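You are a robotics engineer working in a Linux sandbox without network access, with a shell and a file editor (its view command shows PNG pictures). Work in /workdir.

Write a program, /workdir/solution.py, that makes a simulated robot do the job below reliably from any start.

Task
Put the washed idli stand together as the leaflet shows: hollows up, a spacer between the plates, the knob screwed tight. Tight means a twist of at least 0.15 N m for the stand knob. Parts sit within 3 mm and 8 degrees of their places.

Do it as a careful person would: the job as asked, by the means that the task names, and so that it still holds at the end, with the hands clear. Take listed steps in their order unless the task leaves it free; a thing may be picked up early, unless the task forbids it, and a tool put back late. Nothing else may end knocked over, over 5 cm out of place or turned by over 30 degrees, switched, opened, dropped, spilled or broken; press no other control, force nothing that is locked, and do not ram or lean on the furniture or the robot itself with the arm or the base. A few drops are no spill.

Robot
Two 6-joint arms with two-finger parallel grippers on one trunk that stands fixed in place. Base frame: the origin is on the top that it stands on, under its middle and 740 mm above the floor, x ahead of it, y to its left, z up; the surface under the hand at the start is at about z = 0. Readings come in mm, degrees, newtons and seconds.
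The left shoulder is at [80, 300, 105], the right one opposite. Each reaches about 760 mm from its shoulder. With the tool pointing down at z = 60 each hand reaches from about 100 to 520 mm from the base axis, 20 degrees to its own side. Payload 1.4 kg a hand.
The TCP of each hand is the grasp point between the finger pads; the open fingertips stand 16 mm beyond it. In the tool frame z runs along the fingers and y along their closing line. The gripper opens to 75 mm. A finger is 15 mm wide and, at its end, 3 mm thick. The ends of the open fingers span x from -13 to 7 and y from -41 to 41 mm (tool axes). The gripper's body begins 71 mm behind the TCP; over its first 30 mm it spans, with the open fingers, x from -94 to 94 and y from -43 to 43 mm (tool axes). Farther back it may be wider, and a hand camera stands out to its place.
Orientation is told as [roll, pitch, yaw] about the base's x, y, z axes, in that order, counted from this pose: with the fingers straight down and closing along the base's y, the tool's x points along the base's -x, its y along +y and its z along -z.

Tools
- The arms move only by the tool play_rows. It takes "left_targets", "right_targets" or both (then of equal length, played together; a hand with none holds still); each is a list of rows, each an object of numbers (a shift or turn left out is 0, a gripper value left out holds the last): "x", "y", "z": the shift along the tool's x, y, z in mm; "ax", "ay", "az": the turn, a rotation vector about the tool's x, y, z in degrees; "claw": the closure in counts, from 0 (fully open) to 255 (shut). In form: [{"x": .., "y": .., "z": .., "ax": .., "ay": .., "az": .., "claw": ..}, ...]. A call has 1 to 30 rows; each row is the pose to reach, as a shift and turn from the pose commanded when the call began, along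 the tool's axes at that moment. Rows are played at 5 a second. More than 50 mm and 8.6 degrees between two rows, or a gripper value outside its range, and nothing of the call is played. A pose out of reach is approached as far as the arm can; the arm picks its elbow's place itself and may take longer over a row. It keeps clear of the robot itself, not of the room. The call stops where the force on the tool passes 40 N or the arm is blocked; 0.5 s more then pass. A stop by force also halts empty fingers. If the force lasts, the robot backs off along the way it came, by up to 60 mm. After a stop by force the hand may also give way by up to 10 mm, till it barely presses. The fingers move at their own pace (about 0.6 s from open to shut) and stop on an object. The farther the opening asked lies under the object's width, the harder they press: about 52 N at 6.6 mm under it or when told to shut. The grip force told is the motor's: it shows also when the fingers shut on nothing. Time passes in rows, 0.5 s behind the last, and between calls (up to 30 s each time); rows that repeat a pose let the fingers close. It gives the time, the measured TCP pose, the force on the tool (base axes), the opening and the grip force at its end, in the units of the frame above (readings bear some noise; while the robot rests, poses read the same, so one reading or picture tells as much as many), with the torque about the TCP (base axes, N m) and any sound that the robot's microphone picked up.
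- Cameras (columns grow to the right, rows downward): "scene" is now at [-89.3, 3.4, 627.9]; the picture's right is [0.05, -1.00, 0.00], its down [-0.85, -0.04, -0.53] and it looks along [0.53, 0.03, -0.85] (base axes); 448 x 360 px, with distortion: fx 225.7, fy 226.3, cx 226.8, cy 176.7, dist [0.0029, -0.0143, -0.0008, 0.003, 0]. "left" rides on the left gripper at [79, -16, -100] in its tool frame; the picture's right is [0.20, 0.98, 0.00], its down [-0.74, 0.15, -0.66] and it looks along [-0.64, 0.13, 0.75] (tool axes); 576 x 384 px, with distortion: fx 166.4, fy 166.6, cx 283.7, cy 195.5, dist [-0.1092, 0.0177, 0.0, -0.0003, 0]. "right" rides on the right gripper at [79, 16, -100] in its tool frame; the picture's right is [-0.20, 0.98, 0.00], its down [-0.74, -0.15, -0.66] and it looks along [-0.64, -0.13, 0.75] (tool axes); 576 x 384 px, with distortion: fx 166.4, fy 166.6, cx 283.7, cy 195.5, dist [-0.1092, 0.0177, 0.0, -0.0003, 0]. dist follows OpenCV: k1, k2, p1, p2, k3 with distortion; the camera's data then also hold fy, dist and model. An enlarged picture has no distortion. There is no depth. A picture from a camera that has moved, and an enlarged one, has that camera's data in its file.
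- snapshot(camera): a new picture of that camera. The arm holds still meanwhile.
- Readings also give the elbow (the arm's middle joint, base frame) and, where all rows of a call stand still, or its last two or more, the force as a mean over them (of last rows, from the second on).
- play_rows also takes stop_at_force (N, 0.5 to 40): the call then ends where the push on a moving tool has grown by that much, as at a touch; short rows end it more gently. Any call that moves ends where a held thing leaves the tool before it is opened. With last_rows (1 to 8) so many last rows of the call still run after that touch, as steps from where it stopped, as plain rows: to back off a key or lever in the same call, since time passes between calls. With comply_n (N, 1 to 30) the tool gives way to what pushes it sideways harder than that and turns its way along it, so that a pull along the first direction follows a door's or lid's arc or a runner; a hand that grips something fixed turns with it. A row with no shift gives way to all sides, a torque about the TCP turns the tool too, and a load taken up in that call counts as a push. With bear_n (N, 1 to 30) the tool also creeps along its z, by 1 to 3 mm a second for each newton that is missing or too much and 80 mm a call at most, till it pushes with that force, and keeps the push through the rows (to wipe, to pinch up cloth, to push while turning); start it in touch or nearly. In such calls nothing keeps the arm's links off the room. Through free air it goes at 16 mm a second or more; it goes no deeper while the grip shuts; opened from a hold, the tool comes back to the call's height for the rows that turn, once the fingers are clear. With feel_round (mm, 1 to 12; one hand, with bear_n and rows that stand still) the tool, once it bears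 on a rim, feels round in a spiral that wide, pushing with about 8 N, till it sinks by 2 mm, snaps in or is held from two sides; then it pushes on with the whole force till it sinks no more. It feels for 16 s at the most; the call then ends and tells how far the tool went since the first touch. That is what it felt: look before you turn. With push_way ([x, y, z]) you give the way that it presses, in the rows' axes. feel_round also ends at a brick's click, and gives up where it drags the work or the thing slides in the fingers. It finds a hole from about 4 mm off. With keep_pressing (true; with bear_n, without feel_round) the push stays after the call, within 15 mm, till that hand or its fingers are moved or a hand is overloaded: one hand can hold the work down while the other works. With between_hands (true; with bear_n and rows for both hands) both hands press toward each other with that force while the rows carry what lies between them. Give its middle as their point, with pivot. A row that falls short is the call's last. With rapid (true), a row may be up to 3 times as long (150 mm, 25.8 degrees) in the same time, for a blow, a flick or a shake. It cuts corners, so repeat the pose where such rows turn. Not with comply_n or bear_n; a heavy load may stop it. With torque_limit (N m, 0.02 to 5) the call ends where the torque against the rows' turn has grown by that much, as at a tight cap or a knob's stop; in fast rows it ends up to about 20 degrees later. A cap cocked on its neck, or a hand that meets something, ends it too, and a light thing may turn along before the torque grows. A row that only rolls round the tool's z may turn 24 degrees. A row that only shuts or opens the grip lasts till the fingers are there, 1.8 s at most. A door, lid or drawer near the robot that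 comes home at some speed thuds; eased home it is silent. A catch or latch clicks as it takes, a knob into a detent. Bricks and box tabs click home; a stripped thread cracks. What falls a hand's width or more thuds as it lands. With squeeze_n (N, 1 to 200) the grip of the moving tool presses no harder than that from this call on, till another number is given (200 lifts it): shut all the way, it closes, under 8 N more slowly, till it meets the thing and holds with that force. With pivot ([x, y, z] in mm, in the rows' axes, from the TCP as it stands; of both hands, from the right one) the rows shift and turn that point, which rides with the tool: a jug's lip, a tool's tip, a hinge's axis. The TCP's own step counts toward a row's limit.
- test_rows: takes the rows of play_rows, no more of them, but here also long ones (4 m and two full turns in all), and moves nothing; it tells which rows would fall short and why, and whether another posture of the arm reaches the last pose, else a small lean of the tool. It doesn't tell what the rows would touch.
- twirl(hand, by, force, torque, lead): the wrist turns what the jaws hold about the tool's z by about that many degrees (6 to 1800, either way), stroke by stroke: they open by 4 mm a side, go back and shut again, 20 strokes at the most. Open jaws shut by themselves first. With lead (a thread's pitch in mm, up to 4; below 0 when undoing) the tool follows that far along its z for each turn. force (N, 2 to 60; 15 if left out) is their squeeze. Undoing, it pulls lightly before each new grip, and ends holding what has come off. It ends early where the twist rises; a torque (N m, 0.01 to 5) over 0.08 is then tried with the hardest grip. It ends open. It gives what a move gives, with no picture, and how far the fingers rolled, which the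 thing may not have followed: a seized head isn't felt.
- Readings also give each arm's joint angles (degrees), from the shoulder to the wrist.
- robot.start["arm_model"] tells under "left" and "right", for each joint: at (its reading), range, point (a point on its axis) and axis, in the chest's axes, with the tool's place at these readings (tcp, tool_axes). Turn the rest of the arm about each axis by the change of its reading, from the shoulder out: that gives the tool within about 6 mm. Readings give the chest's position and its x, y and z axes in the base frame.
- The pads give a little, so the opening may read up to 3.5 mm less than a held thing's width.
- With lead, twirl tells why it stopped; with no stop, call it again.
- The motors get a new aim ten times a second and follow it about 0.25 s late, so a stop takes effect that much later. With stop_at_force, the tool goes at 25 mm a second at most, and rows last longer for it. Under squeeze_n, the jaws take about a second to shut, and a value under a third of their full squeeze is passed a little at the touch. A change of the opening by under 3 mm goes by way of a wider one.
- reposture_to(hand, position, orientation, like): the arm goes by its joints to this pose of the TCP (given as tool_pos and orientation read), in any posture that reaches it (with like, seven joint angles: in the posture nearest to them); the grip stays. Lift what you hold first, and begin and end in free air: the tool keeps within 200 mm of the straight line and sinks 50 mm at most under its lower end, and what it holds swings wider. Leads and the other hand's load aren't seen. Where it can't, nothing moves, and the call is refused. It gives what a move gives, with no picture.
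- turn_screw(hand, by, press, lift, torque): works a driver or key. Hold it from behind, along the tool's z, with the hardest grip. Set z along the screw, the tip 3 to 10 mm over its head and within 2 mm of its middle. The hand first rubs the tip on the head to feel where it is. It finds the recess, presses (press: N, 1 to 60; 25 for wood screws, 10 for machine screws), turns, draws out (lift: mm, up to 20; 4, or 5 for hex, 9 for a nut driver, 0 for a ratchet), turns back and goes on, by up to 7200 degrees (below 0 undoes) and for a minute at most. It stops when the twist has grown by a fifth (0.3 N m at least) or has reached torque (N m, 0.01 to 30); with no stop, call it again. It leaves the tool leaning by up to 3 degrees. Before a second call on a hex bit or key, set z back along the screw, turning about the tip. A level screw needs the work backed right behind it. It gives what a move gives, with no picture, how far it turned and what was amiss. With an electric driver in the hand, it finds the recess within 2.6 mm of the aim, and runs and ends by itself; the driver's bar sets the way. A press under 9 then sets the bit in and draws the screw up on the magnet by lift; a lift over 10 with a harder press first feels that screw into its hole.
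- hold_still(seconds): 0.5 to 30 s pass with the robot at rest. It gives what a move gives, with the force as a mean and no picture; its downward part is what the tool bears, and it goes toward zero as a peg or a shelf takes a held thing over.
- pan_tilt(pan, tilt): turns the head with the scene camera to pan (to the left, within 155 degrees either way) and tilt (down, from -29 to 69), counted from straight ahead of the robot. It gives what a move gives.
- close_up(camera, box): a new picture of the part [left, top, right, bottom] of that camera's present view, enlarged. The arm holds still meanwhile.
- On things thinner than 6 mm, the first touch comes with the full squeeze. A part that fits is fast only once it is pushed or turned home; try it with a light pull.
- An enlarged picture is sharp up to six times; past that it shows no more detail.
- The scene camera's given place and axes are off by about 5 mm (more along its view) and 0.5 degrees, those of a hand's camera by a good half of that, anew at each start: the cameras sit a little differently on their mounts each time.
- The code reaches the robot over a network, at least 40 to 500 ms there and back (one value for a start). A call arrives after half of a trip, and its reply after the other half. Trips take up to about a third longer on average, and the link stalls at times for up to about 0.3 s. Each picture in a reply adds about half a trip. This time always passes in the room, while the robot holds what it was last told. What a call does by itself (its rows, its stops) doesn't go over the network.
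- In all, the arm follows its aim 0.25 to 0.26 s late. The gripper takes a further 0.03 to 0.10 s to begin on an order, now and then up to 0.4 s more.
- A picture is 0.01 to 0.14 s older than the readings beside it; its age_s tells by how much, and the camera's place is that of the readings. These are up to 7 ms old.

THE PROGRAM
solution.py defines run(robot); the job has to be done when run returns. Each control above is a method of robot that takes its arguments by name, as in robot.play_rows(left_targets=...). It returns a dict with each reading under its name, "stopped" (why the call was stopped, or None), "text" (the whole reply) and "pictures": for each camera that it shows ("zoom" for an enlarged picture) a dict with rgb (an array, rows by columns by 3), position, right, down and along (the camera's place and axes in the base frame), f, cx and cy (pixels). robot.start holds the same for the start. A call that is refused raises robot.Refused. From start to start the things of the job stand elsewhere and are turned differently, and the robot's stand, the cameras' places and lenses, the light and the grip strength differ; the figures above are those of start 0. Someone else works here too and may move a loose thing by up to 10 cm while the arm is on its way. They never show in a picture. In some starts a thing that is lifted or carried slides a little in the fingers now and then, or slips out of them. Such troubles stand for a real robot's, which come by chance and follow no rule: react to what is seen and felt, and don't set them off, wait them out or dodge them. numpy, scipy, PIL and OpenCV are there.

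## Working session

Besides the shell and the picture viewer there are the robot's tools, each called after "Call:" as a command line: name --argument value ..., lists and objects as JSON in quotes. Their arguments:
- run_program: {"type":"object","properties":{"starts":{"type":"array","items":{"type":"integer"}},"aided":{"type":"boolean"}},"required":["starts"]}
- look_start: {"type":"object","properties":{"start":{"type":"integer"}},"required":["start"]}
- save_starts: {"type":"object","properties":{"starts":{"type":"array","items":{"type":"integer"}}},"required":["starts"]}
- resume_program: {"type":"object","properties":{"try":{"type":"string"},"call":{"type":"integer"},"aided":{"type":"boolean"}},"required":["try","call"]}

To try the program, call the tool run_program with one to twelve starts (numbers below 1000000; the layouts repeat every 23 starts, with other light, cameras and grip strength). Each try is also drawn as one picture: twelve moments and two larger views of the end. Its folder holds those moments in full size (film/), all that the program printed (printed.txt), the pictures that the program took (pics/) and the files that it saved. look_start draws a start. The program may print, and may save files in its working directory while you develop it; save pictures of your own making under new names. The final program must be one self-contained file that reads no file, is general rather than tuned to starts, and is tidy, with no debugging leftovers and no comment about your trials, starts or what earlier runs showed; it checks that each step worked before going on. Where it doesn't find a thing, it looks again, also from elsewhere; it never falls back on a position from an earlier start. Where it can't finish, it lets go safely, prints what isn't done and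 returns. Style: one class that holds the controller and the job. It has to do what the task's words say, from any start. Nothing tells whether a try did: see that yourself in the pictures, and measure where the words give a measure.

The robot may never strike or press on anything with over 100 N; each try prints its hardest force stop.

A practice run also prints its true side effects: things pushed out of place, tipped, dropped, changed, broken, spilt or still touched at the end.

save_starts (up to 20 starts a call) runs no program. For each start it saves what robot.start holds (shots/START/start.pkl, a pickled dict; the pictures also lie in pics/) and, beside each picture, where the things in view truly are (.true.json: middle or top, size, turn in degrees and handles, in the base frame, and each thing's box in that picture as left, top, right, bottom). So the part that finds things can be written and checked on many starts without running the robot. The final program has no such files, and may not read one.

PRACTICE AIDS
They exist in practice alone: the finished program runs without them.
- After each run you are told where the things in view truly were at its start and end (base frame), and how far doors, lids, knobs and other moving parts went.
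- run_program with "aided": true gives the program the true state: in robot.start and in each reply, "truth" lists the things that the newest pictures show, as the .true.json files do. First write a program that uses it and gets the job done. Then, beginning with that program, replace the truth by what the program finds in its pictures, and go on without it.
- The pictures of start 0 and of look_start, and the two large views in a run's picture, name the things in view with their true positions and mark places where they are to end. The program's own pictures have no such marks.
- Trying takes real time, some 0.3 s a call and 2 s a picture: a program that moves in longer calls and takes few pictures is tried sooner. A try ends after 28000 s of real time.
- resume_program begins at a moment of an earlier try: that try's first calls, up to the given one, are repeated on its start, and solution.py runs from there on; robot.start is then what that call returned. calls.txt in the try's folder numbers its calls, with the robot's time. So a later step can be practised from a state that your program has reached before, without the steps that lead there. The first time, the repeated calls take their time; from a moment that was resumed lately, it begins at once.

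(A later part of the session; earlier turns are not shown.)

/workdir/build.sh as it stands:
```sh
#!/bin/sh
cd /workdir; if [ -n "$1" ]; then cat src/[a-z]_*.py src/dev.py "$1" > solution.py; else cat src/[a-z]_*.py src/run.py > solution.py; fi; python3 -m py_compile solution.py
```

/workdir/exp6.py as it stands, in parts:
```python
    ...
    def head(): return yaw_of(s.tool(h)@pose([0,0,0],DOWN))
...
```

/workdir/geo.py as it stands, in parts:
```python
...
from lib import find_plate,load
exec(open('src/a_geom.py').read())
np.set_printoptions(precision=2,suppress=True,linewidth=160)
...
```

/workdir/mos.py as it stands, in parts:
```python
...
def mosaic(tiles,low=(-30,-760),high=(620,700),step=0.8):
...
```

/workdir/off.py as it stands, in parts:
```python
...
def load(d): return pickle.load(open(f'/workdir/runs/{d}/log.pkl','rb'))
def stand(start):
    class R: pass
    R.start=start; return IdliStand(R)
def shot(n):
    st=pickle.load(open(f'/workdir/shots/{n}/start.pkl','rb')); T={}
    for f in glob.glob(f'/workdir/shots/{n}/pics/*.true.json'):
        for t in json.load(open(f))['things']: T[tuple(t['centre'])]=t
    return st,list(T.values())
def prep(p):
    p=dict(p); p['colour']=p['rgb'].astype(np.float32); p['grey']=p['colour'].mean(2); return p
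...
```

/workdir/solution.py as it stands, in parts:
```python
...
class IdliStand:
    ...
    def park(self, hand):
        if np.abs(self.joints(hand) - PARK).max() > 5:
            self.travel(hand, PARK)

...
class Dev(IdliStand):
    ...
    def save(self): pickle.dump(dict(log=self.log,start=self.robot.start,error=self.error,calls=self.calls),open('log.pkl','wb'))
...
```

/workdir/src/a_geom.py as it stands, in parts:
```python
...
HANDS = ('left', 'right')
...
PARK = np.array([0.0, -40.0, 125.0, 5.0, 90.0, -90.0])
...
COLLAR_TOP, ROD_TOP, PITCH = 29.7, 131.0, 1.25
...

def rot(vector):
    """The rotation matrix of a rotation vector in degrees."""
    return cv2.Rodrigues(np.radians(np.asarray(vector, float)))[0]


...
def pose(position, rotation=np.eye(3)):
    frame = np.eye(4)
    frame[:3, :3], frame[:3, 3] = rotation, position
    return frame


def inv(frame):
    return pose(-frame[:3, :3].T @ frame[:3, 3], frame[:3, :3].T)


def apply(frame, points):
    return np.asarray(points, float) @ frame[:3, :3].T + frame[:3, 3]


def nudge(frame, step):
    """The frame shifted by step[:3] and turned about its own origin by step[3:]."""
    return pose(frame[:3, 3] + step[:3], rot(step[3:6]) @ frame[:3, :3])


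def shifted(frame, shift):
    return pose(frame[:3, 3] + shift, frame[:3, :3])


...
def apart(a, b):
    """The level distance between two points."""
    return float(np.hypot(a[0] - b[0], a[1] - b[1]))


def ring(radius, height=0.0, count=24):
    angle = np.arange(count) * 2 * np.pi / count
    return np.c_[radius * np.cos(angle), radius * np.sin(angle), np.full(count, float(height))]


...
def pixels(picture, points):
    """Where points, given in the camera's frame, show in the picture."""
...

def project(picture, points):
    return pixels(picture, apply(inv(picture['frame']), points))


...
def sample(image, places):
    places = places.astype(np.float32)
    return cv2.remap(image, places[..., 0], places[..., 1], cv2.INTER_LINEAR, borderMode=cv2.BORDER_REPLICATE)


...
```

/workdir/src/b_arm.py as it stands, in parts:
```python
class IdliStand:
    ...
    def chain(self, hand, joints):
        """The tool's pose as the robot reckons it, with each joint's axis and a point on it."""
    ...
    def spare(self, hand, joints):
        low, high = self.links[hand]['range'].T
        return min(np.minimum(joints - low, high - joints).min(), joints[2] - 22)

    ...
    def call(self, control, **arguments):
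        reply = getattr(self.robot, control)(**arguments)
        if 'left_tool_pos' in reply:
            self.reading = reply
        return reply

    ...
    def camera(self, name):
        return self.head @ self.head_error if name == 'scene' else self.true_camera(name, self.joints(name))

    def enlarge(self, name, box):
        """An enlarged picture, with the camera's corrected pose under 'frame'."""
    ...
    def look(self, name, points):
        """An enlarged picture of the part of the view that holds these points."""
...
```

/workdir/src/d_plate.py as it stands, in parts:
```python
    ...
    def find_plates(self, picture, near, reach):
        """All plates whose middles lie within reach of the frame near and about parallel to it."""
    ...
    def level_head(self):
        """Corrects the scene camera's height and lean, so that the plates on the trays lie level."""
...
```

```bash
cd /workdir && cat > t4.py <<'E'
from off import *
s=stand(shot(0)[0])
eye=s.head[:3,3]
for q in ([0,-45,105,15,90,0],[0,-50,110,15,90,0],[0,-45,100,25,90,0],[0,-50,105,25,90,0],[0,-55,115,20,90,0]):
    q=np.array(q,float); T,ax,pt=s.chain('left',q); P=np.vstack([pt[2:],apply(T,[[0,0,0],[79,-16,-100],[-94,0,-86]])])
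    print(q,s.spare('left',q)); print('   ',[tuple(int(v) for v in p) for p in P]); print('   ',[tuple(int(v) for v in (eye+(p-eye)*eye[2]/(eye[2]-p[2]))[:2]) for p in P])
E
python3 t4.py
```

```text
[  0. -45. 105.  15.  90.   0.] 43.0
    [(-106, 300, 291), (75, 300, 466), (136, 300, 523), (180, 300, 494), (318, 300, 485), (242, 284, 383), (211, 300, 554)]
    [(-122, 557), (549, 1154), (1267, 1785), (1180, 1398), (1713, 1313), (763, 724), (2475, 2534)]
[  0. -50. 110.  15.  90.   0.] 38.0
    [(-122, 300, 274), (59, 300, 449), (120, 300, 506), (165, 300, 477), (303, 300, 468), (227, 284, 366), (195, 300, 537)]
    [(-148, 530), (433, 1045), (997, 1536), (972, 1241), (1459, 1173), (670, 677), (1887, 2059)]
[  0. -45. 100.  25.  90.   0.] 43.0
    [(-106, 300, 291), (59, 300, 481), (125, 300, 533), (166, 300, 500), (303, 300, 479), (218, 284, 384), (202, 300, 557)]
    [(-122, 557), (547, 1273), (1331, 1966), (1171, 1463), (1575, 1259), (705, 727), (2507, 2641)]
[  0. -50. 105.  25.  90.   0.] 38.0
    [(-122, 300, 274), (43, 300, 464), (109, 300, 516), (151, 300, 483), (288, 300, 462), (203, 284, 367), (187, 300, 540)]
    [(-148, 530), (421, 1141), (1028, 1668), (955, 1291), (1345, 1130), (616, 680), (1892, 2130)]
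[  0. -55. 115.  20.  90.   0.] 33.0
    [(-136, 300, 256), (45, 300, 430), (111, 300, 482), (153, 300, 449), (290, 300, 429), (205, 284, 334), (189, 300, 506)]
    [(-169, 504), (340, 948), (779, 1285), (766, 1049), (1109, 940), (540, 603), (1354, 1542)]
```

```bash
cd /workdir && sed -i 's/^PARK = .*/PARK = np.array([0.0, -45.0, 105.0, 15.0, 90.0, 0.0])/' src/a_geom.py && python3 - <<'E'
s=open('src/b_arm.py').read()
s=s.rstrip('\n')+'''

    def panorama(self, name, low, high, zoom):
        """Enlarged pictures of the counter between two corners, joined to one that looks straight down."""
        eye, step = self.camera(name)[:3, 3], 0.8
        view = {'frame': pose(eye, rot([0, 0, -90]) @ rot([180, 0, 0])), 'f': eye[2] / step,
                'cx': (high[1] - eye[1]) / step, 'cy': (high[0] - eye[0]) / step}
        size = int((high[1] - low[1]) / step), int((high[0] - low[0]) / step)
        full = np.array(self.lens[name]['rgb'].shape[1::-1], float)
        ground = np.mgrid[low[0]:high[0]:30j, low[1]:high[1]:60j, 0:1].reshape(3, -1).T
        places = pixels(self.lens[name], apply(inv(self.camera(name)), ground))
        places = places[((places > 0) & (places < full)).all(axis=1)]
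        tile = full / zoom
        first, last = np.minimum(places.min(axis=0), full - tile), np.maximum(places.max(axis=0) - tile, 0)
        counts = np.ceil(np.maximum(last - first, 0) / (0.9 * tile)).astype(int) + 1
        total = np.zeros((size[1], size[0], 4), np.float32)
        for index in np.ndindex(*counts):
            corner = first + (last - first) * index / np.maximum(counts - 1, 1)
            if ((places > corner) & (places < corner + tile)).all(axis=1).any():
                picture = self.enlarge(name, np.r_[corner, corner + tile])
                height, width = picture['grey'].shape
                weight = np.outer(np.hanning(height), np.hanning(width)).astype(np.float32)[..., None]
                warp = pinhole(view) @ np.linalg.inv(pinhole(picture))
                total += cv2.warpPerspective(np.dstack([picture['colour'] * weight, weight]), warp, size)
        view['colour'] = total[..., :3] / np.maximum(total[..., 3:], 1e-12)
        view['grey'] = view['colour'].mean(axis=2)
        return view

'''
open('src/b_arm.py','w').write(s)
s=open('src/a_geom.py').read()
s=s.replace('''def project(picture, points):''','''def pinhole(picture):
    """The matrix that takes a direction in the base frame to its pixel."""
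    lens = np.array([[picture['f'], 0, picture['cx']], [0, picture['f'], picture['cy']], [0, 0, 1]])
    return lens @ picture['frame'][:3, :3].T


def project(picture, points):''')
open('src/a_geom.py','w').write(s)
E
cat > exp8.py <<'E'
def run(robot):
    s=Dev(robot)
    try: go(s)
    finally: s.save()
def go(s):
    for h in HANDS: s.park(h)
    r=s.call('snapshot',camera='scene'); T=s.truth; s.error['T']=T; s.error['snap']=r['pictures']['scene']
    s.tag='tile'
    v=s.panorama('scene',(-60,-760),(640,760),4.4); n=len(s.log); s.log[:]=[]
    s.error['pano']=dict(frame=v['frame'],f=v['f'],cx=v['cx'],cy=v['cy'],rgb=v['colour'].round().astype(np.uint8))
    for t in T:
        c=np.array(t['centre'],float)
        if 'spacer' in t['name'] or 'knob' in t['name']: s.tag=t['name']; s.look('scene',[c])
        if 'foot' in t['name']: s.tag='foot'; s.look('scene',c*[1,1,0]+np.r_[ring(70),ring(10,135)])
    print(n,len(T))
E
./build.sh exp8.py; sed -n '/def __init__/,/leaflet/p' solution.py | head -3
```

```text
    def __init__(self, robot):
        self.robot = robot
        self.reading = robot.start
```

Call:
run_program --starts '[23,24,25,26,27,28,29,30,31,32,33,34]' --aided true

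```text
start 23: the program ran to its end; ended at 13 s after 23 calls; force stops 0; side effects: none; picture: runs/017_start23/film.png
truly, at the start (base frame, mm): idli stand foot middle [442.0, 57.0, 65.0], turned 14.0 degrees; idli plate middle [267.0, 335.0, 16.0], turned -95.0 degrees; spacer sleeve middle [200.0, 470.0, 16.0], turned 94.0 degrees; idli plate middle [227.0, -221.0, 16.0], turned -62.0 degrees; spacer sleeve middle [330.0, -467.0, 12.0], turned -88.0 degrees; idli plate middle [435.0, 431.0, 16.0], turned -55.0 degrees; spacer sleeve middle [291.0, 447.0, 16.0], turned 28.0 degrees; idli plate middle [401.0, -306.0, 16.0], turned -22.0 degrees; stand knob middle [382.0, -145.0, 24.0], turned 138.0 degrees; light green tray middle [314.0, -264.0, 6.0], turned -82.0 degrees; green tray middle [351.0, 383.0, 6.0], turned -95.0 degrees; leaflet middle [646.0, 55.0, 133.0], turned -89.0 degrees
truly, at the end (base frame, mm): idli stand foot middle [442.0, 57.0, 65.0], turned 14.0 degrees; idli plate middle [267.0, 335.0, 16.0], turned -95.0 degrees; spacer sleeve middle [200.0, 470.0, 16.0], turned 94.0 degrees; idli plate middle [227.0, -221.0, 16.0], turned -62.0 degrees; spacer sleeve middle [330.0, -467.0, 12.0], turned -88.0 degrees; idli plate middle [435.0, 431.0, 16.0], turned -55.0 degrees; spacer sleeve middle [291.0, 447.0, 16.0], turned 28.0 degrees; idli plate middle [401.0, -306.0, 16.0], turned -22.0 degrees; stand knob middle [382.0, -145.0, 24.0], turned 138.0 degrees
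15 9

start 24: the program ran to its end; ended at 13 s after 23 calls; force stops 0; side effects: none; picture: runs/017_start24/film.png
truly, at the start (base frame, mm): idli stand foot middle [304.0, -78.0, 65.0], turned -155.0 degrees; idli plate middle [290.0, 215.0, 16.0], turned -90.0 degrees; idli plate middle [260.0, -300.0, 16.0], turned -67.0 degrees; spacer sleeve middle [207.0, -486.0, 16.0], turned -87.0 degrees; idli plate middle [450.0, 325.0, 16.0], turned -50.0 degrees; spacer sleeve middle [251.0, 89.0, 12.0], turned -159.0 degrees; idli plate middle [426.0, -402.0, 16.0], turned -27.0 degrees; stand knob middle [442.0, -256.0, 24.0], turned -87.0 degrees; green tray middle [370.0, 270.0, 6.0], turned -90.0 degrees; light green tray middle [343.0, -351.0, 6.0], turned -87.0 degrees; leaflet middle [651.0, -71.0, 133.0], turned -89.0 degrees
truly, at the end (base frame, mm): idli stand foot middle [304.0, -78.0, 65.0], turned -155.0 degrees; idli plate middle [290.0, 215.0, 16.0], turned -90.0 degrees; spacer sleeve middle [218.0, 392.0, 16.0], turned 44.0 degrees; idli plate middle [260.0, -300.0, 16.0], turned -67.0 degrees; spacer sleeve middle [207.0, -486.0, 16.0], turned -87.0 degrees; idli plate middle [450.0, 325.0, 16.0], turned -50.0 degrees; spacer sleeve middle [251.0, 89.0, 12.0], turned -159.0 degrees; idli plate middle [426.0, -402.0, 16.0], turned -27.0 degrees; stand knob middle [442.0, -256.0, 24.0], turned -87.0 degrees
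15 9

start 25: the program ran to its end; ended at 20 s after 28 calls; force stops 0; side effects: none; picture: runs/017_start25/film.png
truly, at the start (base frame, mm): idli stand foot middle [160.0, 13.0, 65.0], turned -137.0 degrees; idli plate middle [221.0, 259.0, 16.0], turned -94.0 degrees; spacer sleeve middle [185.0, 522.0, 12.0], turned -171.0 degrees; idli plate middle [240.0, -265.0, 16.0], turned -70.0 degrees; idli plate middle [388.0, 358.0, 16.0], turned -54.0 degrees; spacer sleeve middle [282.0, 96.0, 12.0], turned -150.0 degrees; idli plate middle [400.0, -375.0, 16.0], turned -30.0 degrees; stand knob middle [424.0, -230.0, 24.0], turned -90.0 degrees; light green tray middle [320.0, -320.0, 6.0], turned -90.0 degrees; green tray middle [305.0, 308.0, 6.0], turned -94.0 degrees; leaflet middle [598.0, -38.0, 133.0], turned -89.0 degrees
truly, at the end (base frame, mm): idli stand foot middle [160.0, 13.0, 65.0], turned -137.0 degrees; idli plate middle [221.0, 259.0, 16.0], turned -94.0 degrees; spacer sleeve middle [185.0, 522.0, 12.0], turned -171.0 degrees; idli plate middle [240.0, -265.0, 16.0], turned -70.0 degrees; spacer sleeve middle [128.0, -427.0, 8.0], turned -112.0 degrees; idli plate middle [388.0, 358.0, 16.0], turned -54.0 degrees; spacer sleeve middle [282.0, 96.0, 12.0], turned -150.0 degrees; idli plate middle [400.0, -375.0, 16.0], turned -30.0 degrees; stand knob middle [424.0, -230.0, 24.0], turned -90.0 degrees
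20 9

start 26: the program ran to its end; ended at 14 s after 23 calls; force stops 0; side effects: none; picture: runs/017_start26/film.png
truly, at the start (base frame, mm): idli stand foot middle [170.0, -24.0, 65.0], turned 32.0 degrees; idli plate middle [290.0, 215.0, 16.0], turned -90.0 degrees; spacer sleeve middle [38.0, 154.0, 12.0], turned -138.0 degrees; idli plate middle [265.0, -249.0, 16.0], turned -72.0 degrees; spacer sleeve middle [262.0, -551.0, 12.0], turned -169.0 degrees; idli plate middle [450.0, 325.0, 16.0], turned -50.0 degrees; spacer sleeve middle [511.0, 74.0, 12.0], turned 85.0 degrees; idli plate middle [421.0, -364.0, 16.0], turned -32.0 degrees; stand knob middle [450.0, -220.0, 24.0], turned -92.0 degrees; green tray middle [370.0, 270.0, 6.0], turned -90.0 degrees; light green tray middle [343.0, -306.0, 6.0], turned -92.0 degrees; leaflet middle [645.0, -50.0, 133.0], turned -90.0 degrees
truly, at the end (base frame, mm): idli stand foot middle [170.0, -24.0, 65.0], turned 32.0 degrees; idli plate middle [290.0, 215.0, 16.0], turned -90.0 degrees; spacer sleeve middle [38.0, 154.0, 12.0], turned -138.0 degrees; idli plate middle [265.0, -249.0, 16.0], turned -72.0 degrees; spacer sleeve middle [262.0, -551.0, 12.0], turned -169.0 degrees; idli plate middle [450.0, 325.0, 16.0], turned -50.0 degrees; spacer sleeve middle [511.0, 74.0, 12.0], turned 85.0 degrees; idli plate middle [421.0, -364.0, 16.0], turned -32.0 degrees; stand knob middle [450.0, -220.0, 24.0], turned -92.0 degrees
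15 9

start 27: the program ran to its end; ended at 19 s after 28 calls; force stops 0; side effects: none; picture: runs/017_start27/film.png
truly, at the start (base frame, mm): idli stand foot middle [362.0, 124.0, 65.0], turned 13.0 degrees; idli plate middle [230.0, 349.0, 16.0], turned -98.0 degrees; spacer sleeve middle [208.0, 163.0, 12.0], turned -128.0 degrees; idli plate middle [240.0, -201.0, 16.0], turned -72.0 degrees; spacer sleeve middle [229.0, -384.0, 16.0], turned -59.0 degrees; idli plate middle [404.0, 436.0, 16.0], turned -58.0 degrees; spacer sleeve middle [510.0, 168.0, 12.0], turned -56.0 degrees; idli plate middle [396.0, -317.0, 16.0], turned -32.0 degrees; stand knob middle [425.0, -173.0, 24.0], turned -92.0 degrees; light green tray middle [318.0, -259.0, 6.0], turned -92.0 degrees; green tray middle [317.0, 393.0, 6.0], turned -98.0 degrees; leaflet middle [645.0, 50.0, 133.0], turned -90.0 degrees
truly, at the end (base frame, mm): idli stand foot middle [362.0, 124.0, 65.0], turned 13.0 degrees; idli plate middle [230.0, 349.0, 16.0], turned -98.0 degrees; spacer sleeve middle [208.0, 163.0, 12.0], turned -128.0 degrees; idli plate middle [240.0, -201.0, 16.0], turned -72.0 degrees; spacer sleeve middle [229.0, -384.0, 16.0], turned -59.0 degrees; idli plate middle [404.0, 436.0, 16.0], turned -58.0 degrees; spacer sleeve middle [510.0, 168.0, 12.0], turned -56.0 degrees; idli plate middle [396.0, -317.0, 16.0], turned -32.0 degrees; stand knob middle [425.0, -173.0, 24.0], turned -92.0 degrees
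20 9

start 28: the program ran to its end; ended at 10 s after 23 calls; force stops 0; side effects: none; picture: runs/017_start28/film.png
truly, at the start (base frame, mm): idli stand foot middle [300.0, -93.0, 65.0], turned -70.0 degrees; idli plate middle [275.0, 255.0, 16.0], turned -92.0 degrees; idli plate middle [253.0, -329.0, 16.0], turned -63.0 degrees; spacer sleeve middle [261.0, -513.0, 16.0], turned 130.0 degrees; idli plate middle [439.0, 360.0, 16.0], turned -52.0 degrees; spacer sleeve middle [360.0, 81.0, 12.0], turned 6.0 degrees; idli plate middle [425.0, -418.0, 16.0], turned -23.0 degrees; stand knob middle [432.0, -271.0, 24.0], turned -83.0 degrees; green tray middle [357.0, 308.0, 6.0], turned -92.0 degrees; light green tray middle [339.0, -374.0, 6.0], turned -83.0 degrees; leaflet middle [645.0, -50.0, 133.0], turned -90.0 degrees
truly, at the end (base frame, mm): idli stand foot middle [300.0, -93.0, 65.0], turned -70.0 degrees; idli plate middle [275.0, 255.0, 16.0], turned -92.0 degrees; spacer sleeve middle [219.0, 378.0, 16.0], turned -148.0 degrees; idli plate middle [253.0, -329.0, 16.0], turned -63.0 degrees; spacer sleeve middle [261.0, -513.0, 16.0], turned 130.0 degrees; idli plate middle [439.0, 360.0, 16.0], turned -52.0 degrees; spacer sleeve middle [360.0, 81.0, 12.0], turned 6.0 degrees; idli plate middle [425.0, -418.0, 16.0], turned -23.0 degrees; stand knob middle [432.0, -271.0, 24.0], turned -83.0 degrees
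15 9

start 29: the program ran to its end; ended at 15 s after 23 calls; force stops 0; side effects: none; picture: runs/017_start29/film.png
truly, at the start (base frame, mm): idli stand foot middle [395.0, -74.0, 65.0], turned 87.0 degrees; idli plate middle [237.0, 196.0, 16.0], turned -92.0 degrees; idli plate middle [260.0, -351.0, 16.0], turned -76.0 degrees; spacer sleeve middle [302.0, -176.0, 12.0], turned 52.0 degrees; idli plate middle [400.0, 300.0, 16.0], turned -52.0 degrees; spacer sleeve middle [458.0, 41.0, 12.0], turned 134.0 degrees; idli plate middle [408.0, -477.0, 16.0], turned -36.0 degrees; stand knob middle [446.0, -335.0, 24.0], turned -96.0 degrees; green tray middle [319.0, 248.0, 6.0], turned -92.0 degrees; light green tray middle [334.0, -414.0, 6.0], turned -96.0 degrees; leaflet middle [645.0, -75.0, 133.0], turned -91.0 degrees
truly, at the end (base frame, mm): idli stand foot middle [395.0, -74.0, 65.0], turned 87.0 degrees; idli plate middle [237.0, 196.0, 16.0], turned -92.0 degrees; spacer sleeve middle [203.0, 430.0, 12.0], turned 82.0 degrees; idli plate middle [260.0, -351.0, 16.0], turned -76.0 degrees; spacer sleeve middle [302.0, -176.0, 12.0], turned 52.0 degrees; idli plate middle [400.0, 300.0, 16.0], turned -52.0 degrees; spacer sleeve middle [458.0, 41.0, 12.0], turned 134.0 degrees; idli plate middle [408.0, -477.0, 16.0], turned -36.0 degrees; stand knob middle [446.0, -335.0, 24.0], turned -96.0 degrees
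15 9

start 30: the program ran to its end; ended at 14 s after 23 calls; force stops 0; side effects: none; picture: runs/017_start30/film.png
truly, at the start (base frame, mm): idli stand foot middle [366.0, -127.0, 65.0], turned 126.0 degrees; idli plate middle [258.0, 252.0, 16.0], turned -94.0 degrees; spacer sleeve middle [207.0, 364.0, 16.0], turned -100.0 degrees; idli plate middle [226.0, -338.0, 16.0], turned -69.0 degrees; spacer sleeve middle [196.0, -524.0, 16.0], turned -28.0 degrees; idli plate middle [426.0, 350.0, 16.0], turned -54.0 degrees; spacer sleeve middle [244.0, 75.0, 12.0], turned -83.0 degrees; idli plate middle [388.0, -446.0, 16.0], turned -29.0 degrees; stand knob middle [409.0, -300.0, 24.0], turned -89.0 degrees; green tray middle [342.0, 301.0, 6.0], turned -94.0 degrees; light green tray middle [307.0, -392.0, 6.0], turned -89.0 degrees; leaflet middle [645.0, -50.0, 133.0], turned -90.0 degrees
truly, at the end (base frame, mm): idli stand foot middle [366.0, -127.0, 65.0], turned 126.0 degrees; idli plate middle [258.0, 252.0, 16.0], turned -94.0 degrees; spacer sleeve middle [207.0, 364.0, 16.0], turned -100.0 degrees; idli plate middle [226.0, -338.0, 16.0], turned -69.0 degrees; spacer sleeve middle [196.0, -524.0, 16.0], turned -28.0 degrees; idli plate middle [426.0, 350.0, 16.0], turned -54.0 degrees; spacer sleeve middle [244.0, 75.0, 12.0], turned -83.0 degrees; idli plate middle [388.0, -446.0, 16.0], turned -29.0 degrees; stand knob middle [409.0, -300.0, 24.0], turned -89.0 degrees
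15 9

start 31: the program ran to its end; ended at 15 s after 28 calls; force stops 0; side effects: none; picture: runs/017_start31/film.png
truly, at the start (base frame, mm): idli stand foot middle [376.0, -60.0, 65.0], turned 29.0 degrees; idli plate middle [251.0, 228.0, 16.0], turned 104.0 degrees; spacer sleeve middle [96.0, 53.0, 12.0], turned -54.0 degrees; idli plate middle [240.0, -315.0, 16.0], turned -70.0 degrees; spacer sleeve middle [128.0, -486.0, 8.0], turned 78.0 degrees; idli plate middle [490.0, 338.0, 15.0], turned -128.0 degrees; idli plate middle [400.0, -425.0, 16.0], turned -30.0 degrees; stand knob middle [424.0, -280.0, 24.0], turned -90.0 degrees; green tray middle [320.0, 270.0, 6.0], turned -90.0 degrees; light green tray middle [320.0, -370.0, 6.0], turned -90.0 degrees; leaflet middle [595.0, -50.0, 133.0], turned -90.0 degrees
truly, at the end (base frame, mm): idli stand foot middle [376.0, -60.0, 65.0], turned 29.0 degrees; idli plate middle [251.0, 228.0, 16.0], turned 104.0 degrees; spacer sleeve middle [96.0, 53.0, 12.0], turned -54.0 degrees; idli plate middle [240.0, -315.0, 16.0], turned -70.0 degrees; spacer sleeve middle [128.0, -486.0, 8.0], turned 78.0 degrees; idli plate middle [490.0, 338.0, 15.0], turned -128.0 degrees; spacer sleeve middle [198.0, 370.0, 16.0], turned -39.0 degrees; idli plate middle [400.0, -425.0, 16.0], turned -30.0 degrees; stand knob middle [424.0, -280.0, 24.0], turned -90.0 degrees
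20 9

start 32: the program ran to its end; ended at 17 s after 28 calls; force stops 0; side effects: none; picture: runs/017_start32/film.png
truly, at the start (base frame, mm): idli stand foot middle [425.0, 83.0, 65.0], turned 148.0 degrees; idli plate middle [278.0, 455.0, 16.0], turned -88.0 degrees; spacer sleeve middle [471.0, 250.0, 12.0], turned 51.0 degrees; idli plate middle [241.0, -164.0, 16.0], turned -68.0 degrees; spacer sleeve middle [367.0, -90.0, 16.0], turned 6.0 degrees; idli plate middle [435.0, 570.0, 16.0], turned -48.0 degrees; spacer sleeve middle [184.0, 216.0, 12.0], turned -30.0 degrees; idli plate middle [405.0, -268.0, 16.0], turned -28.0 degrees; stand knob middle [424.0, -122.0, 24.0], turned -88.0 degrees; light green tray middle [323.0, -216.0, 6.0], turned -88.0 degrees; green tray middle [357.0, 513.0, 6.0], turned -88.0 degrees; leaflet middle [635.0, 76.0, 133.0], turned -87.0 degrees
truly, at the end (base frame, mm): idli stand foot middle [425.0, 83.0, 65.0], turned 148.0 degrees; idli plate middle [278.0, 455.0, 16.0], turned -88.0 degrees; spacer sleeve middle [471.0, 250.0, 12.0], turned 51.0 degrees; idli plate middle [241.0, -164.0, 16.0], turned -68.0 degrees; spacer sleeve middle [367.0, -90.0, 16.0], turned 6.0 degrees; idli plate middle [435.0, 570.0, 16.0], turned -48.0 degrees; spacer sleeve middle [184.0, 216.0, 12.0], turned -30.0 degrees; idli plate middle [405.0, -268.0, 16.0], turned -28.0 degrees; stand knob middle [424.0, -122.0, 24.0], turned -88.0 degrees
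20 9

start 33: the program ran to its end; ended at 13 s after 23 calls; force stops 0; side effects: none; picture: runs/017_start33/film.png
truly, at the start (base frame, mm): idli stand foot middle [385.0, 74.0, 65.0], turned 160.0 degrees; idli plate middle [268.0, 315.0, 16.0], turned -93.0 degrees; spacer sleeve middle [293.0, 490.0, 16.0], turned -74.0 degrees; idli plate middle [238.0, -231.0, 16.0], turned -62.0 degrees; spacer sleeve middle [247.0, -414.0, 16.0], turned 27.0 degrees; idli plate middle [519.0, 420.0, 15.0], turned 42.0 degrees; spacer sleeve middle [516.0, 120.0, 12.0], turned -75.0 degrees; idli plate middle [413.0, -316.0, 16.0], turned -22.0 degrees; stand knob middle [415.0, -169.0, 24.0], turned -82.0 degrees; green tray middle [351.0, 365.0, 6.0], turned -93.0 degrees; light green tray middle [325.0, -273.0, 6.0], turned -82.0 degrees; leaflet middle [645.0, 50.0, 133.0], turned -90.0 degrees
truly, at the end (base frame, mm): idli stand foot middle [385.0, 74.0, 65.0], turned 160.0 degrees; idli plate middle [268.0, 315.0, 16.0], turned -93.0 degrees; spacer sleeve middle [293.0, 490.0, 16.0], turned -74.0 degrees; idli plate middle [238.0, -231.0, 16.0], turned -62.0 degrees; spacer sleeve middle [247.0, -414.0, 16.0], turned 27.0 degrees; idli plate middle [519.0, 420.0, 15.0], turned 42.0 degrees; spacer sleeve middle [516.0, 120.0, 12.0], turned -75.0 degrees; idli plate middle [413.0, -316.0, 16.0], turned -22.0 degrees; stand knob middle [415.0, -169.0, 24.0], turned -82.0 degrees
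15 9

start 34: the program ran to its end; ended at 15 s after 28 calls; force stops 0; side effects: none; picture: runs/017_start34/film.png
truly, at the start (base frame, mm): idli stand foot middle [260.0, -126.0, 65.0], turned -127.0 degrees; idli plate middle [283.0, 130.0, 16.0], turned -91.0 degrees; spacer sleeve middle [214.0, 255.0, 16.0], turned -167.0 degrees; idli plate middle [239.0, -353.0, 16.0], turned -74.0 degrees; spacer sleeve middle [284.0, -658.0, 12.0], turned 31.0 degrees; idli plate middle [446.0, 237.0, 16.0], turned -51.0 degrees; spacer sleeve middle [262.0, 237.0, 16.0], turned -38.0 degrees; idli plate middle [391.0, -474.0, 16.0], turned -34.0 degrees; stand knob middle [425.0, -331.0, 24.0], turned -94.0 degrees; green tray middle [365.0, 183.0, 6.0], turned -91.0 degrees; light green tray middle [315.0, -413.0, 6.0], turned -94.0 degrees; leaflet middle [635.0, -200.0, 133.0], turned -86.0 degrees
truly, at the end (base frame, mm): idli stand foot middle [260.0, -126.0, 65.0], turned -127.0 degrees; idli plate middle [283.0, 130.0, 16.0], turned -91.0 degrees; spacer sleeve middle [214.0, 255.0, 16.0], turned -167.0 degrees; idli plate middle [239.0, -353.0, 16.0], turned -74.0 degrees; spacer sleeve middle [284.0, -658.0, 12.0], turned 31.0 degrees; idli plate middle [446.0, 237.0, 16.0], turned -51.0 degrees; spacer sleeve middle [262.0, 237.0, 16.0], turned -38.0 degrees; idli plate middle [391.0, -474.0, 16.0], turned -34.0 degrees; stand knob middle [425.0, -331.0, 24.0], turned -94.0 degrees
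20 9
```

```bash
cd /workdir
cat > pan.py <<'E'
from off import *
def panos():
    for r in sorted(glob.glob('runs/017_*')):
        L=load(r[5:]); yield int(r.split('start')[1]),prep(L['error']['pano']),L
    import mos
    for r in sorted(glob.glob('runs/016_*')):
        L=load(r[5:]); yield int(r.split('start')[1]),mos.mosaic([prep(e['pic']) for e in L['log'] if e['tag']=='tile'],(-60,-760),(640,760)),L
if __name__=='__main__':
    ims=[v['rgb'] for n,v,L in panos() if n in (25,31)]
    cv2.imwrite('v/m.png',np.vstack(ims)[...,::-1]); print('ok')
E
python3 pan.py
```

```text
ok
```

View /workdir/v/m.png

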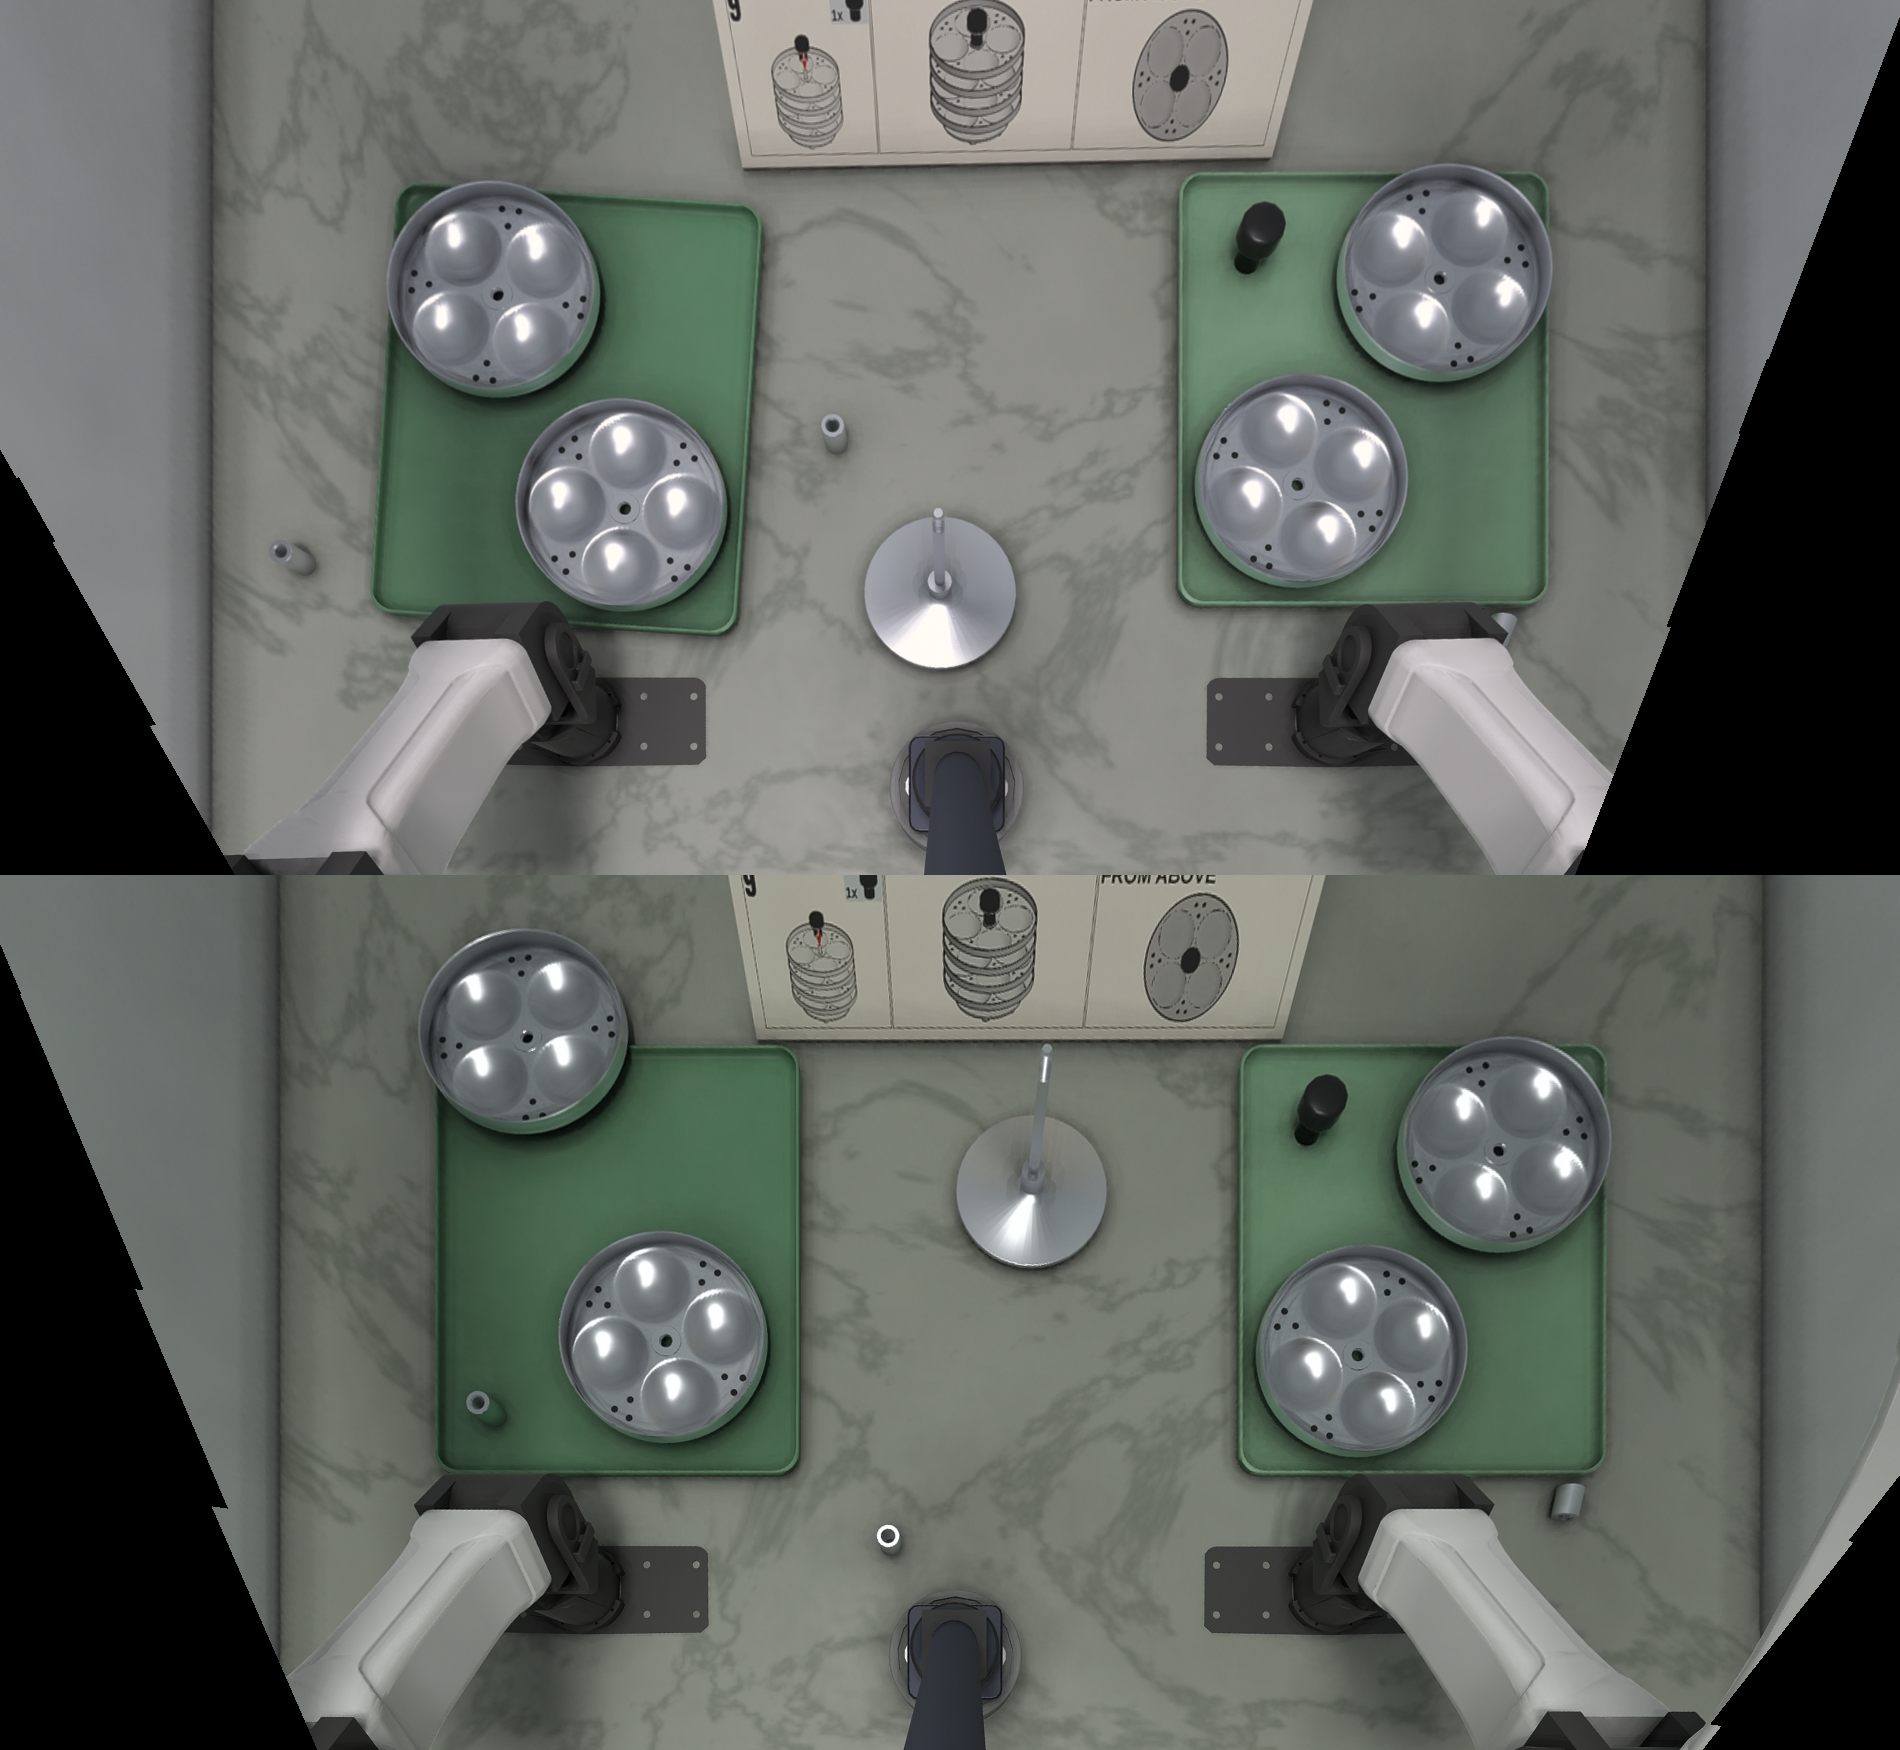

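```bash
cd /workdir && python3 - <<'E'
s=open('src/a_geom.py').read()
s=s.replace('''

def rot(vector):''','''
# The other parts as convex pieces: the rings (radius, height) that bound a piece, and the way that the
# brightness goes outward across its outline (1 up, 0 either way).
SHAPES = {'foot': [([(60, 0), (60, 2)], 0), ([(9, COLLAR_TOP)], 0)],
          'spacer': [([(9, -12), (9, 11.5)], 0), ([(8.7, 12)], 0), ([(5.2, 12)], 1)],
          'knob': [([(16.7, -0.5), (16.7, 14.5), (12, 17.5), (6, 19)], 1), ([(10, -19.5), (10, -1.5)], 1)]}


def rot(vector):''',1)
open('src/a_geom.py','w').write(s)
E
cat > src/e_shape.py <<'E'
    # ---- finding the foot, the spacers and the knob ----

    @staticmethod
    def gradients(picture, blur):
        """The steps in brightness and in two hues along x and y, as logarithms of their ratios."""
        known = picture.setdefault('gradients', {})
        if blur not in known:
            mix = np.float32([[1 / 3, 1 / 3, 1 / 3], [1, -1, 0], [0, -1, 1]]) * 2.5 * blur
            logs = cv2.GaussianBlur(np.log(picture['colour'] + 12) @ mix.T, (0, 0), blur)
            known[blur] = np.gradient(logs, axis=1), np.gradient(logs, axis=0)
        return known[blur]

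    @staticmethod
    def outline(picture, kind, frame):
        """Points on a part's visible edges, in its frame, with their outward normals in the picture and their shades."""
        if kind == 'spacer' and apply(inv(frame), picture['frame'][:3, 3])[2] < 0:
            flip = np.array([1, -1, -1])
        else:
            flip = np.ones(3)
        pieces = []
        for rings, shade in SHAPES[kind]:
            points = np.vstack([ring(*sizes, 40) for sizes in rings]) * flip
            places = project(picture, apply(frame, points)).astype(np.float32)
            loop = cv2.convexHull(places, returnPoints=False).ravel()
            loop = np.r_[loop, loop[0]]
            way = np.r_[0, np.cumsum(np.linalg.norm(np.diff(places[loop], axis=0), axis=1))]
            marks = np.linspace(0, way[-1], 36 if len(rings) > 1 else 18, endpoint=False)
            edge, ahead, behind = (np.column_stack([np.interp((marks + more) % way[-1], way, values) for values in source.T])
                                   for source, more in ((points[loop], 0), (places[loop], 1), (places[loop], -1)))
            normals = (ahead - behind) @ [[0, -1], [1, 0]]
            normals /= np.linalg.norm(normals, axis=1)[:, None] + 1e-9
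            pieces.append((np.c_[edge, normals, np.full(len(edge), shade)], (ahead + behind) / 2 + normals,
                           places[loop] if len(rings) > 1 else None))
        rows = np.array([row for piece, outside, own in pieces for row, place in zip(piece, outside) if own is None or all(
            body is None or body is own or cv2.pointPolygonTest(body, tuple(place), False) < 0 for _, _, body in pieces)])
        return rows[:, :3], rows[:, 3:5], rows[:, 5]

    def contrast(self, picture, blur, places, normals, shades):
        """How strong an edge of the expected way runs through each place, less the edges across it."""
        dx, dy = (sample(image, places) for image in self.gradients(picture, blur))
        nx, ny = normals[:, :1], normals[:, 1:]
        along, across = dx * nx + dy * ny, dy * nx - dx * ny
        return np.where(shades, along[..., 0], np.linalg.norm(along, axis=-1)) - 0.7 * np.linalg.norm(across, axis=-1)

    @staticmethod
    def scale(picture, frame):
        """Pixels to the mm at a frame."""
        return picture['f'] / max(apply(inv(picture['frame']), frame[:3, 3])[2], 30.0)

    def match(self, picture, kind, near, reach, step=1.5):
        """The level shift of the frame near, within reach, at which the part's outline fits best, and its score."""
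        points, normals, shades = self.outline(picture, kind, near)
        span = np.arange(-reach, reach + 0.1, step)
        shifts = np.stack(np.meshgrid(span, span, 0), -1).reshape(-1, 3)
        places = project(picture, apply(near, points))
        moves = project(picture, near[:3, 3] + shifts) - project(picture, near[:3, 3])
        blur = max(1.0, round(0.6 * step * self.scale(picture, near)))
        scores = np.tanh(self.contrast(picture, blur, places + moves[:, None], normals, shades) / SHARP[kind]).mean(axis=1)
        return shifted(near, shifts[scores.argmax()]), float(scores.max())

    def fit_shape(self, picture, kind, guess, spread):
        """Draws a part's outline onto the edges nearby. Returns its pose and the share of the outline that is seen.

        spread tells how far the pose may stray from the guess: its shifts in mm and its turns in degrees."""
        scale, step = self.scale(picture, guess), np.zeros(6)
        blur = max(1.0, round(0.25 * scale))
        for reach in (2.5, 1.5, 1.0, 0.8):
            frame = nudge(guess, step)
            points, normals, shades = self.outline(picture, kind, frame)
            offsets = np.linspace(-1, 1, 31)[:, None] * max(reach * scale, 2.0)
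            places = project(picture, apply(frame, points))
            strength = np.maximum(self.contrast(picture, blur, places + offsets[..., None] * normals, normals, shades), 0)
            peak = (strength * np.exp(-(offsets / offsets.max()) ** 2)).argmax(axis=0)
            weight = strength ** 4 * (np.abs(offsets - offsets[peak, 0]) < 1.5 * blur) + 1e-12
            found = places + normals * ((weight * offsets).sum(axis=0) / weight.sum(axis=0))[:, None]
            trust = np.tanh(strength[peak, np.arange(len(peak))] / SHARP[kind])

            def misses(step):
                miss = np.sum((project(picture, apply(nudge(guess, step), points)) - found) * normals, axis=1)
                miss = miss / (0.4 + 0.12 * scale)
                return np.r_[trust * np.sign(miss) * np.sqrt(np.log1p(miss ** 2)), step / spread]

            step = least_squares(misses, step, method='lm').x
        frame = nudge(guess, step)
        points, normals, shades = self.outline(picture, kind, frame)
        places = project(picture, apply(frame, points))[None]
        return frame, float(np.tanh(self.contrast(picture, blur, places, normals, shades) / SHARP[kind]).mean())

E
sed -i "s/^SHAPES = /SHARP = {'foot': 0.06, 'spacer': 0.06, 'knob': 0.25}\nSHAPES = /" src/a_geom.py
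cat > t5.py <<'E'
from pan import *
def draw(s,p,kind,F,size=None):
    im=p['rgb'].copy(); pts,n,sh=s.outline(p,kind,F); P=project(p,apply(F,pts)); c=project(p,F[:3,3]); sc=s.scale(p,F); r=(size or {'foot':75,'spacer':24,'knob':34}[kind])*sc; k=100/r
    im=cv2.warpAffine(im,np.array([[k,0,100-k*c[0]],[0,k,100-k*c[1]]]),(200,200),flags=cv2.INTER_CUBIC)
    for q in (P-c)*k+100: cv2.circle(im,(int(q[0]*16),int(q[1]*16)),10,(255,0,0),-1,cv2.LINE_AA,4)
    return im
def grid(ims,labs,n=9,out='v/m.png'):
    M=np.zeros((200*((len(ims)+n-1)//n),200*n,3),np.uint8)
    for k,im in enumerate(ims):
        cv2.putText(im,str(labs[k]),(2,12),0,0.4,(255,255,0),1); M[200*(k//n):200*(k//n+1),200*(k%n):200*(k%n+1)]=im
    cv2.imwrite(out,M[...,::-1])
if __name__=='__main__':
  for n,v,L in panos():
    if n>27: break
    s=stand(L['start']); T=L['error']['T']; t0=time.time()
    pl=s.find_plates(v,pose([300,0,17.7]),800); print(n,'plates',len(pl),'%.1fs'%(time.time()-t0))
    for kind,z in (('foot',0),('knob',23.5),('spacer',14)):
        t0=time.time(); c=[]
        for x in range(10,600,48):
            for y in range(-720,740,48): c.append(s.match(v,kind,pose([x,y,z]),24))
        c.sort(key=lambda e:-e[1]); out=[]
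        for F,sc in c:
            if all(apart(F[:3,3],G[:3,3])>15 for G,_ in out): out.append((F,sc))
            if len(out)>=(6 if kind=='spacer' else 3): break
        tr=[t['centre'] for t in T if kind in t['name']]
        print('  ',kind,'%.1fs'%(time.time()-t0),[('%.2f'%sc,'T' if min(apart(F[:3,3],t) for t in tr)<15 else (int(F[0,3]),int(F[1,3]))) for F,sc in out])
E
python3 t5.py
```

```text
23 plates 4 0.3s
   foot 3.2s [('0.68', (457, 64)), ('0.50', (317, 373)), ('0.47', (265, 327))]
   knob 2.6s [('0.80', 'T'), ('0.34', (47, -202)), ('0.30', (46, 210))]
   spacer 3.4s [('0.95', 'T'), ('0.94', 'T'), ('0.86', 'T'), ('0.50', (218, -226)), ('0.49', (412, -144)), ('0.47', (370, -130))]
24 plates 4 0.2s
   foot 2.9s [('0.73', 'T'), ('0.56', (340, 216)), ('0.55', (427, 363))]
   knob 2.7s [('0.87', 'T'), ('0.33', (38, 211)), ('0.29', (38, -207))]
   spacer 3.6s [('0.98', 'T'), ('0.97', 'T'), ('0.94', 'T'), ('0.51', (85, 271)), ('0.50', (427, -244)), ('0.48', (253, 220))]
25 plates 4 0.2s
   foot 2.9s [('0.82', 'T'), ('0.59', (425, 376)), ('0.56', (577, -45))]
   knob 2.5s [('0.84', 'T'), ('0.35', (38, -213)), ('0.34', (38, 204))]
   spacer 3.7s [('0.93', 'T'), ('0.81', 'T'), ('0.71', (166, 9)), ('0.58', (596, -21)), ('0.54', (610, 73)), ('0.50', (406, -225))]
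26 plates 4 0.2s
   foot 2.6s [('0.77', 'T'), ('0.58', (488, 366)), ('0.57', (338, 225))]
   knob 2.4s [('0.81', 'T'), ('0.32', (35, 222)), ('0.31', (34, -198))]
   spacer 3.5s [('0.95', 'T'), ('0.85', (254, -534)), ('0.82', 'T'), ('0.72', (172, -13)), ('0.49', (425, -202)), ('0.49', (29, 340))]
27 plates 4 0.2s
   foot 2.9s [('0.72', 'T'), ('0.57', (271, 340)), ('0.54', (275, -207))]
   knob 2.6s [('0.79', 'T'), ('0.34', (34, -210)), ('0.27', (34, 205))]
   spacer 3.8s [('0.94', 'T'), ('0.92', 'T'), ('0.90', 'T'), ('0.53', (215, -208)), ('0.48', (592, -78)), ('0.48', (220, 343))]
```

```bash
cd /workdir && cat > t6.py <<'E'
from t5 import *
ims=[];labs=[]; R={'foot':[],'spacer':[],'knob':[]}
for n,v,L in panos():
    s=stand(L['start']); T=L['error']['T']
    s.loose['plate']=s.find_plates(v,pose([300,0,17.7]),800)
    if len(s.loose['plate'])<3: print(n,'few',len(s.loose['plate'])); continue
    s.level_head(); tp=np.array([min((t['centre'] for t in T if 'plate' in t['name']),key=lambda c:apart(c,p[:3,3])) for p in s.loose['plate']],float)
    k=np.polyfit(tp@[1,1j,0],np.array([p[:3,3] for p in s.loose['plate']])@[1,1j,0],1)
    def mine(t): c=np.polyval(k,t['centre'][0]+1j*t['centre'][1]); return np.array([c.real,c.imag,0 if 'foot' in t['name'] else t['centre'][2]-.4*('knob' in t['name'])])
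    es=[e for e in L['log'] if e['tag']!='tile']; ts=[t for t in T if any(x in t['name'] for x in R)]
    for e,t in zip(es,ts):
        kind=[x for x in R if x in t['name']][0]; p=prep(e['pic']); p['frame']=p['told']@s.head_error
        if t['tilt']>20: continue
        F,sc=s.match(p,kind,pose(mine(t)),12); F,q=s.fit_shape(p,kind,F,np.array([5,5,.01,.01,.01,.01]))
        R[kind].append(np.r_[F[:2,3]-mine(t)[:2],sc,q,abs(k[0])])
        if n<30 and (kind!='spacer' or n<26): ims.append(draw(s,p,kind,F)); labs.append('%d %.2f %.2f'%(n,sc,q))
for k,r in R.items():
    r=np.array(r); r=r[r[:,2]>.55]; print(k,len(r),'mean',r.mean(0),'sd',r.std(0),'min',r.min(0),'max',r.max(0))
grid(ims,labs,8)
E
python3 t6.py
```

```text
foot 23 mean [ 4.14 -0.37  0.76  0.71  1.  ] sd [0.92 0.95 0.06 0.03 0.  ] min [ 2.23 -2.28  0.64  0.62  1.  ] max [5.62 1.29 0.85 0.78 1.  ]
spacer 66 mean [-0.45 -0.24  0.93  0.92  1.  ] sd [0.33 0.49 0.05 0.06 0.  ] min [-1.18 -1.44  0.76  0.72  1.  ] max [0.27 1.06 0.99 0.98 1.  ]
knob 23 mean [ 0.07 -0.23  0.85  0.81  1.  ] sd [0.42 0.3  0.05 0.02 0.  ] min [-0.84 -0.83  0.78  0.77  1.  ] max [0.84 0.48 0.93 0.85 1.  ]
```

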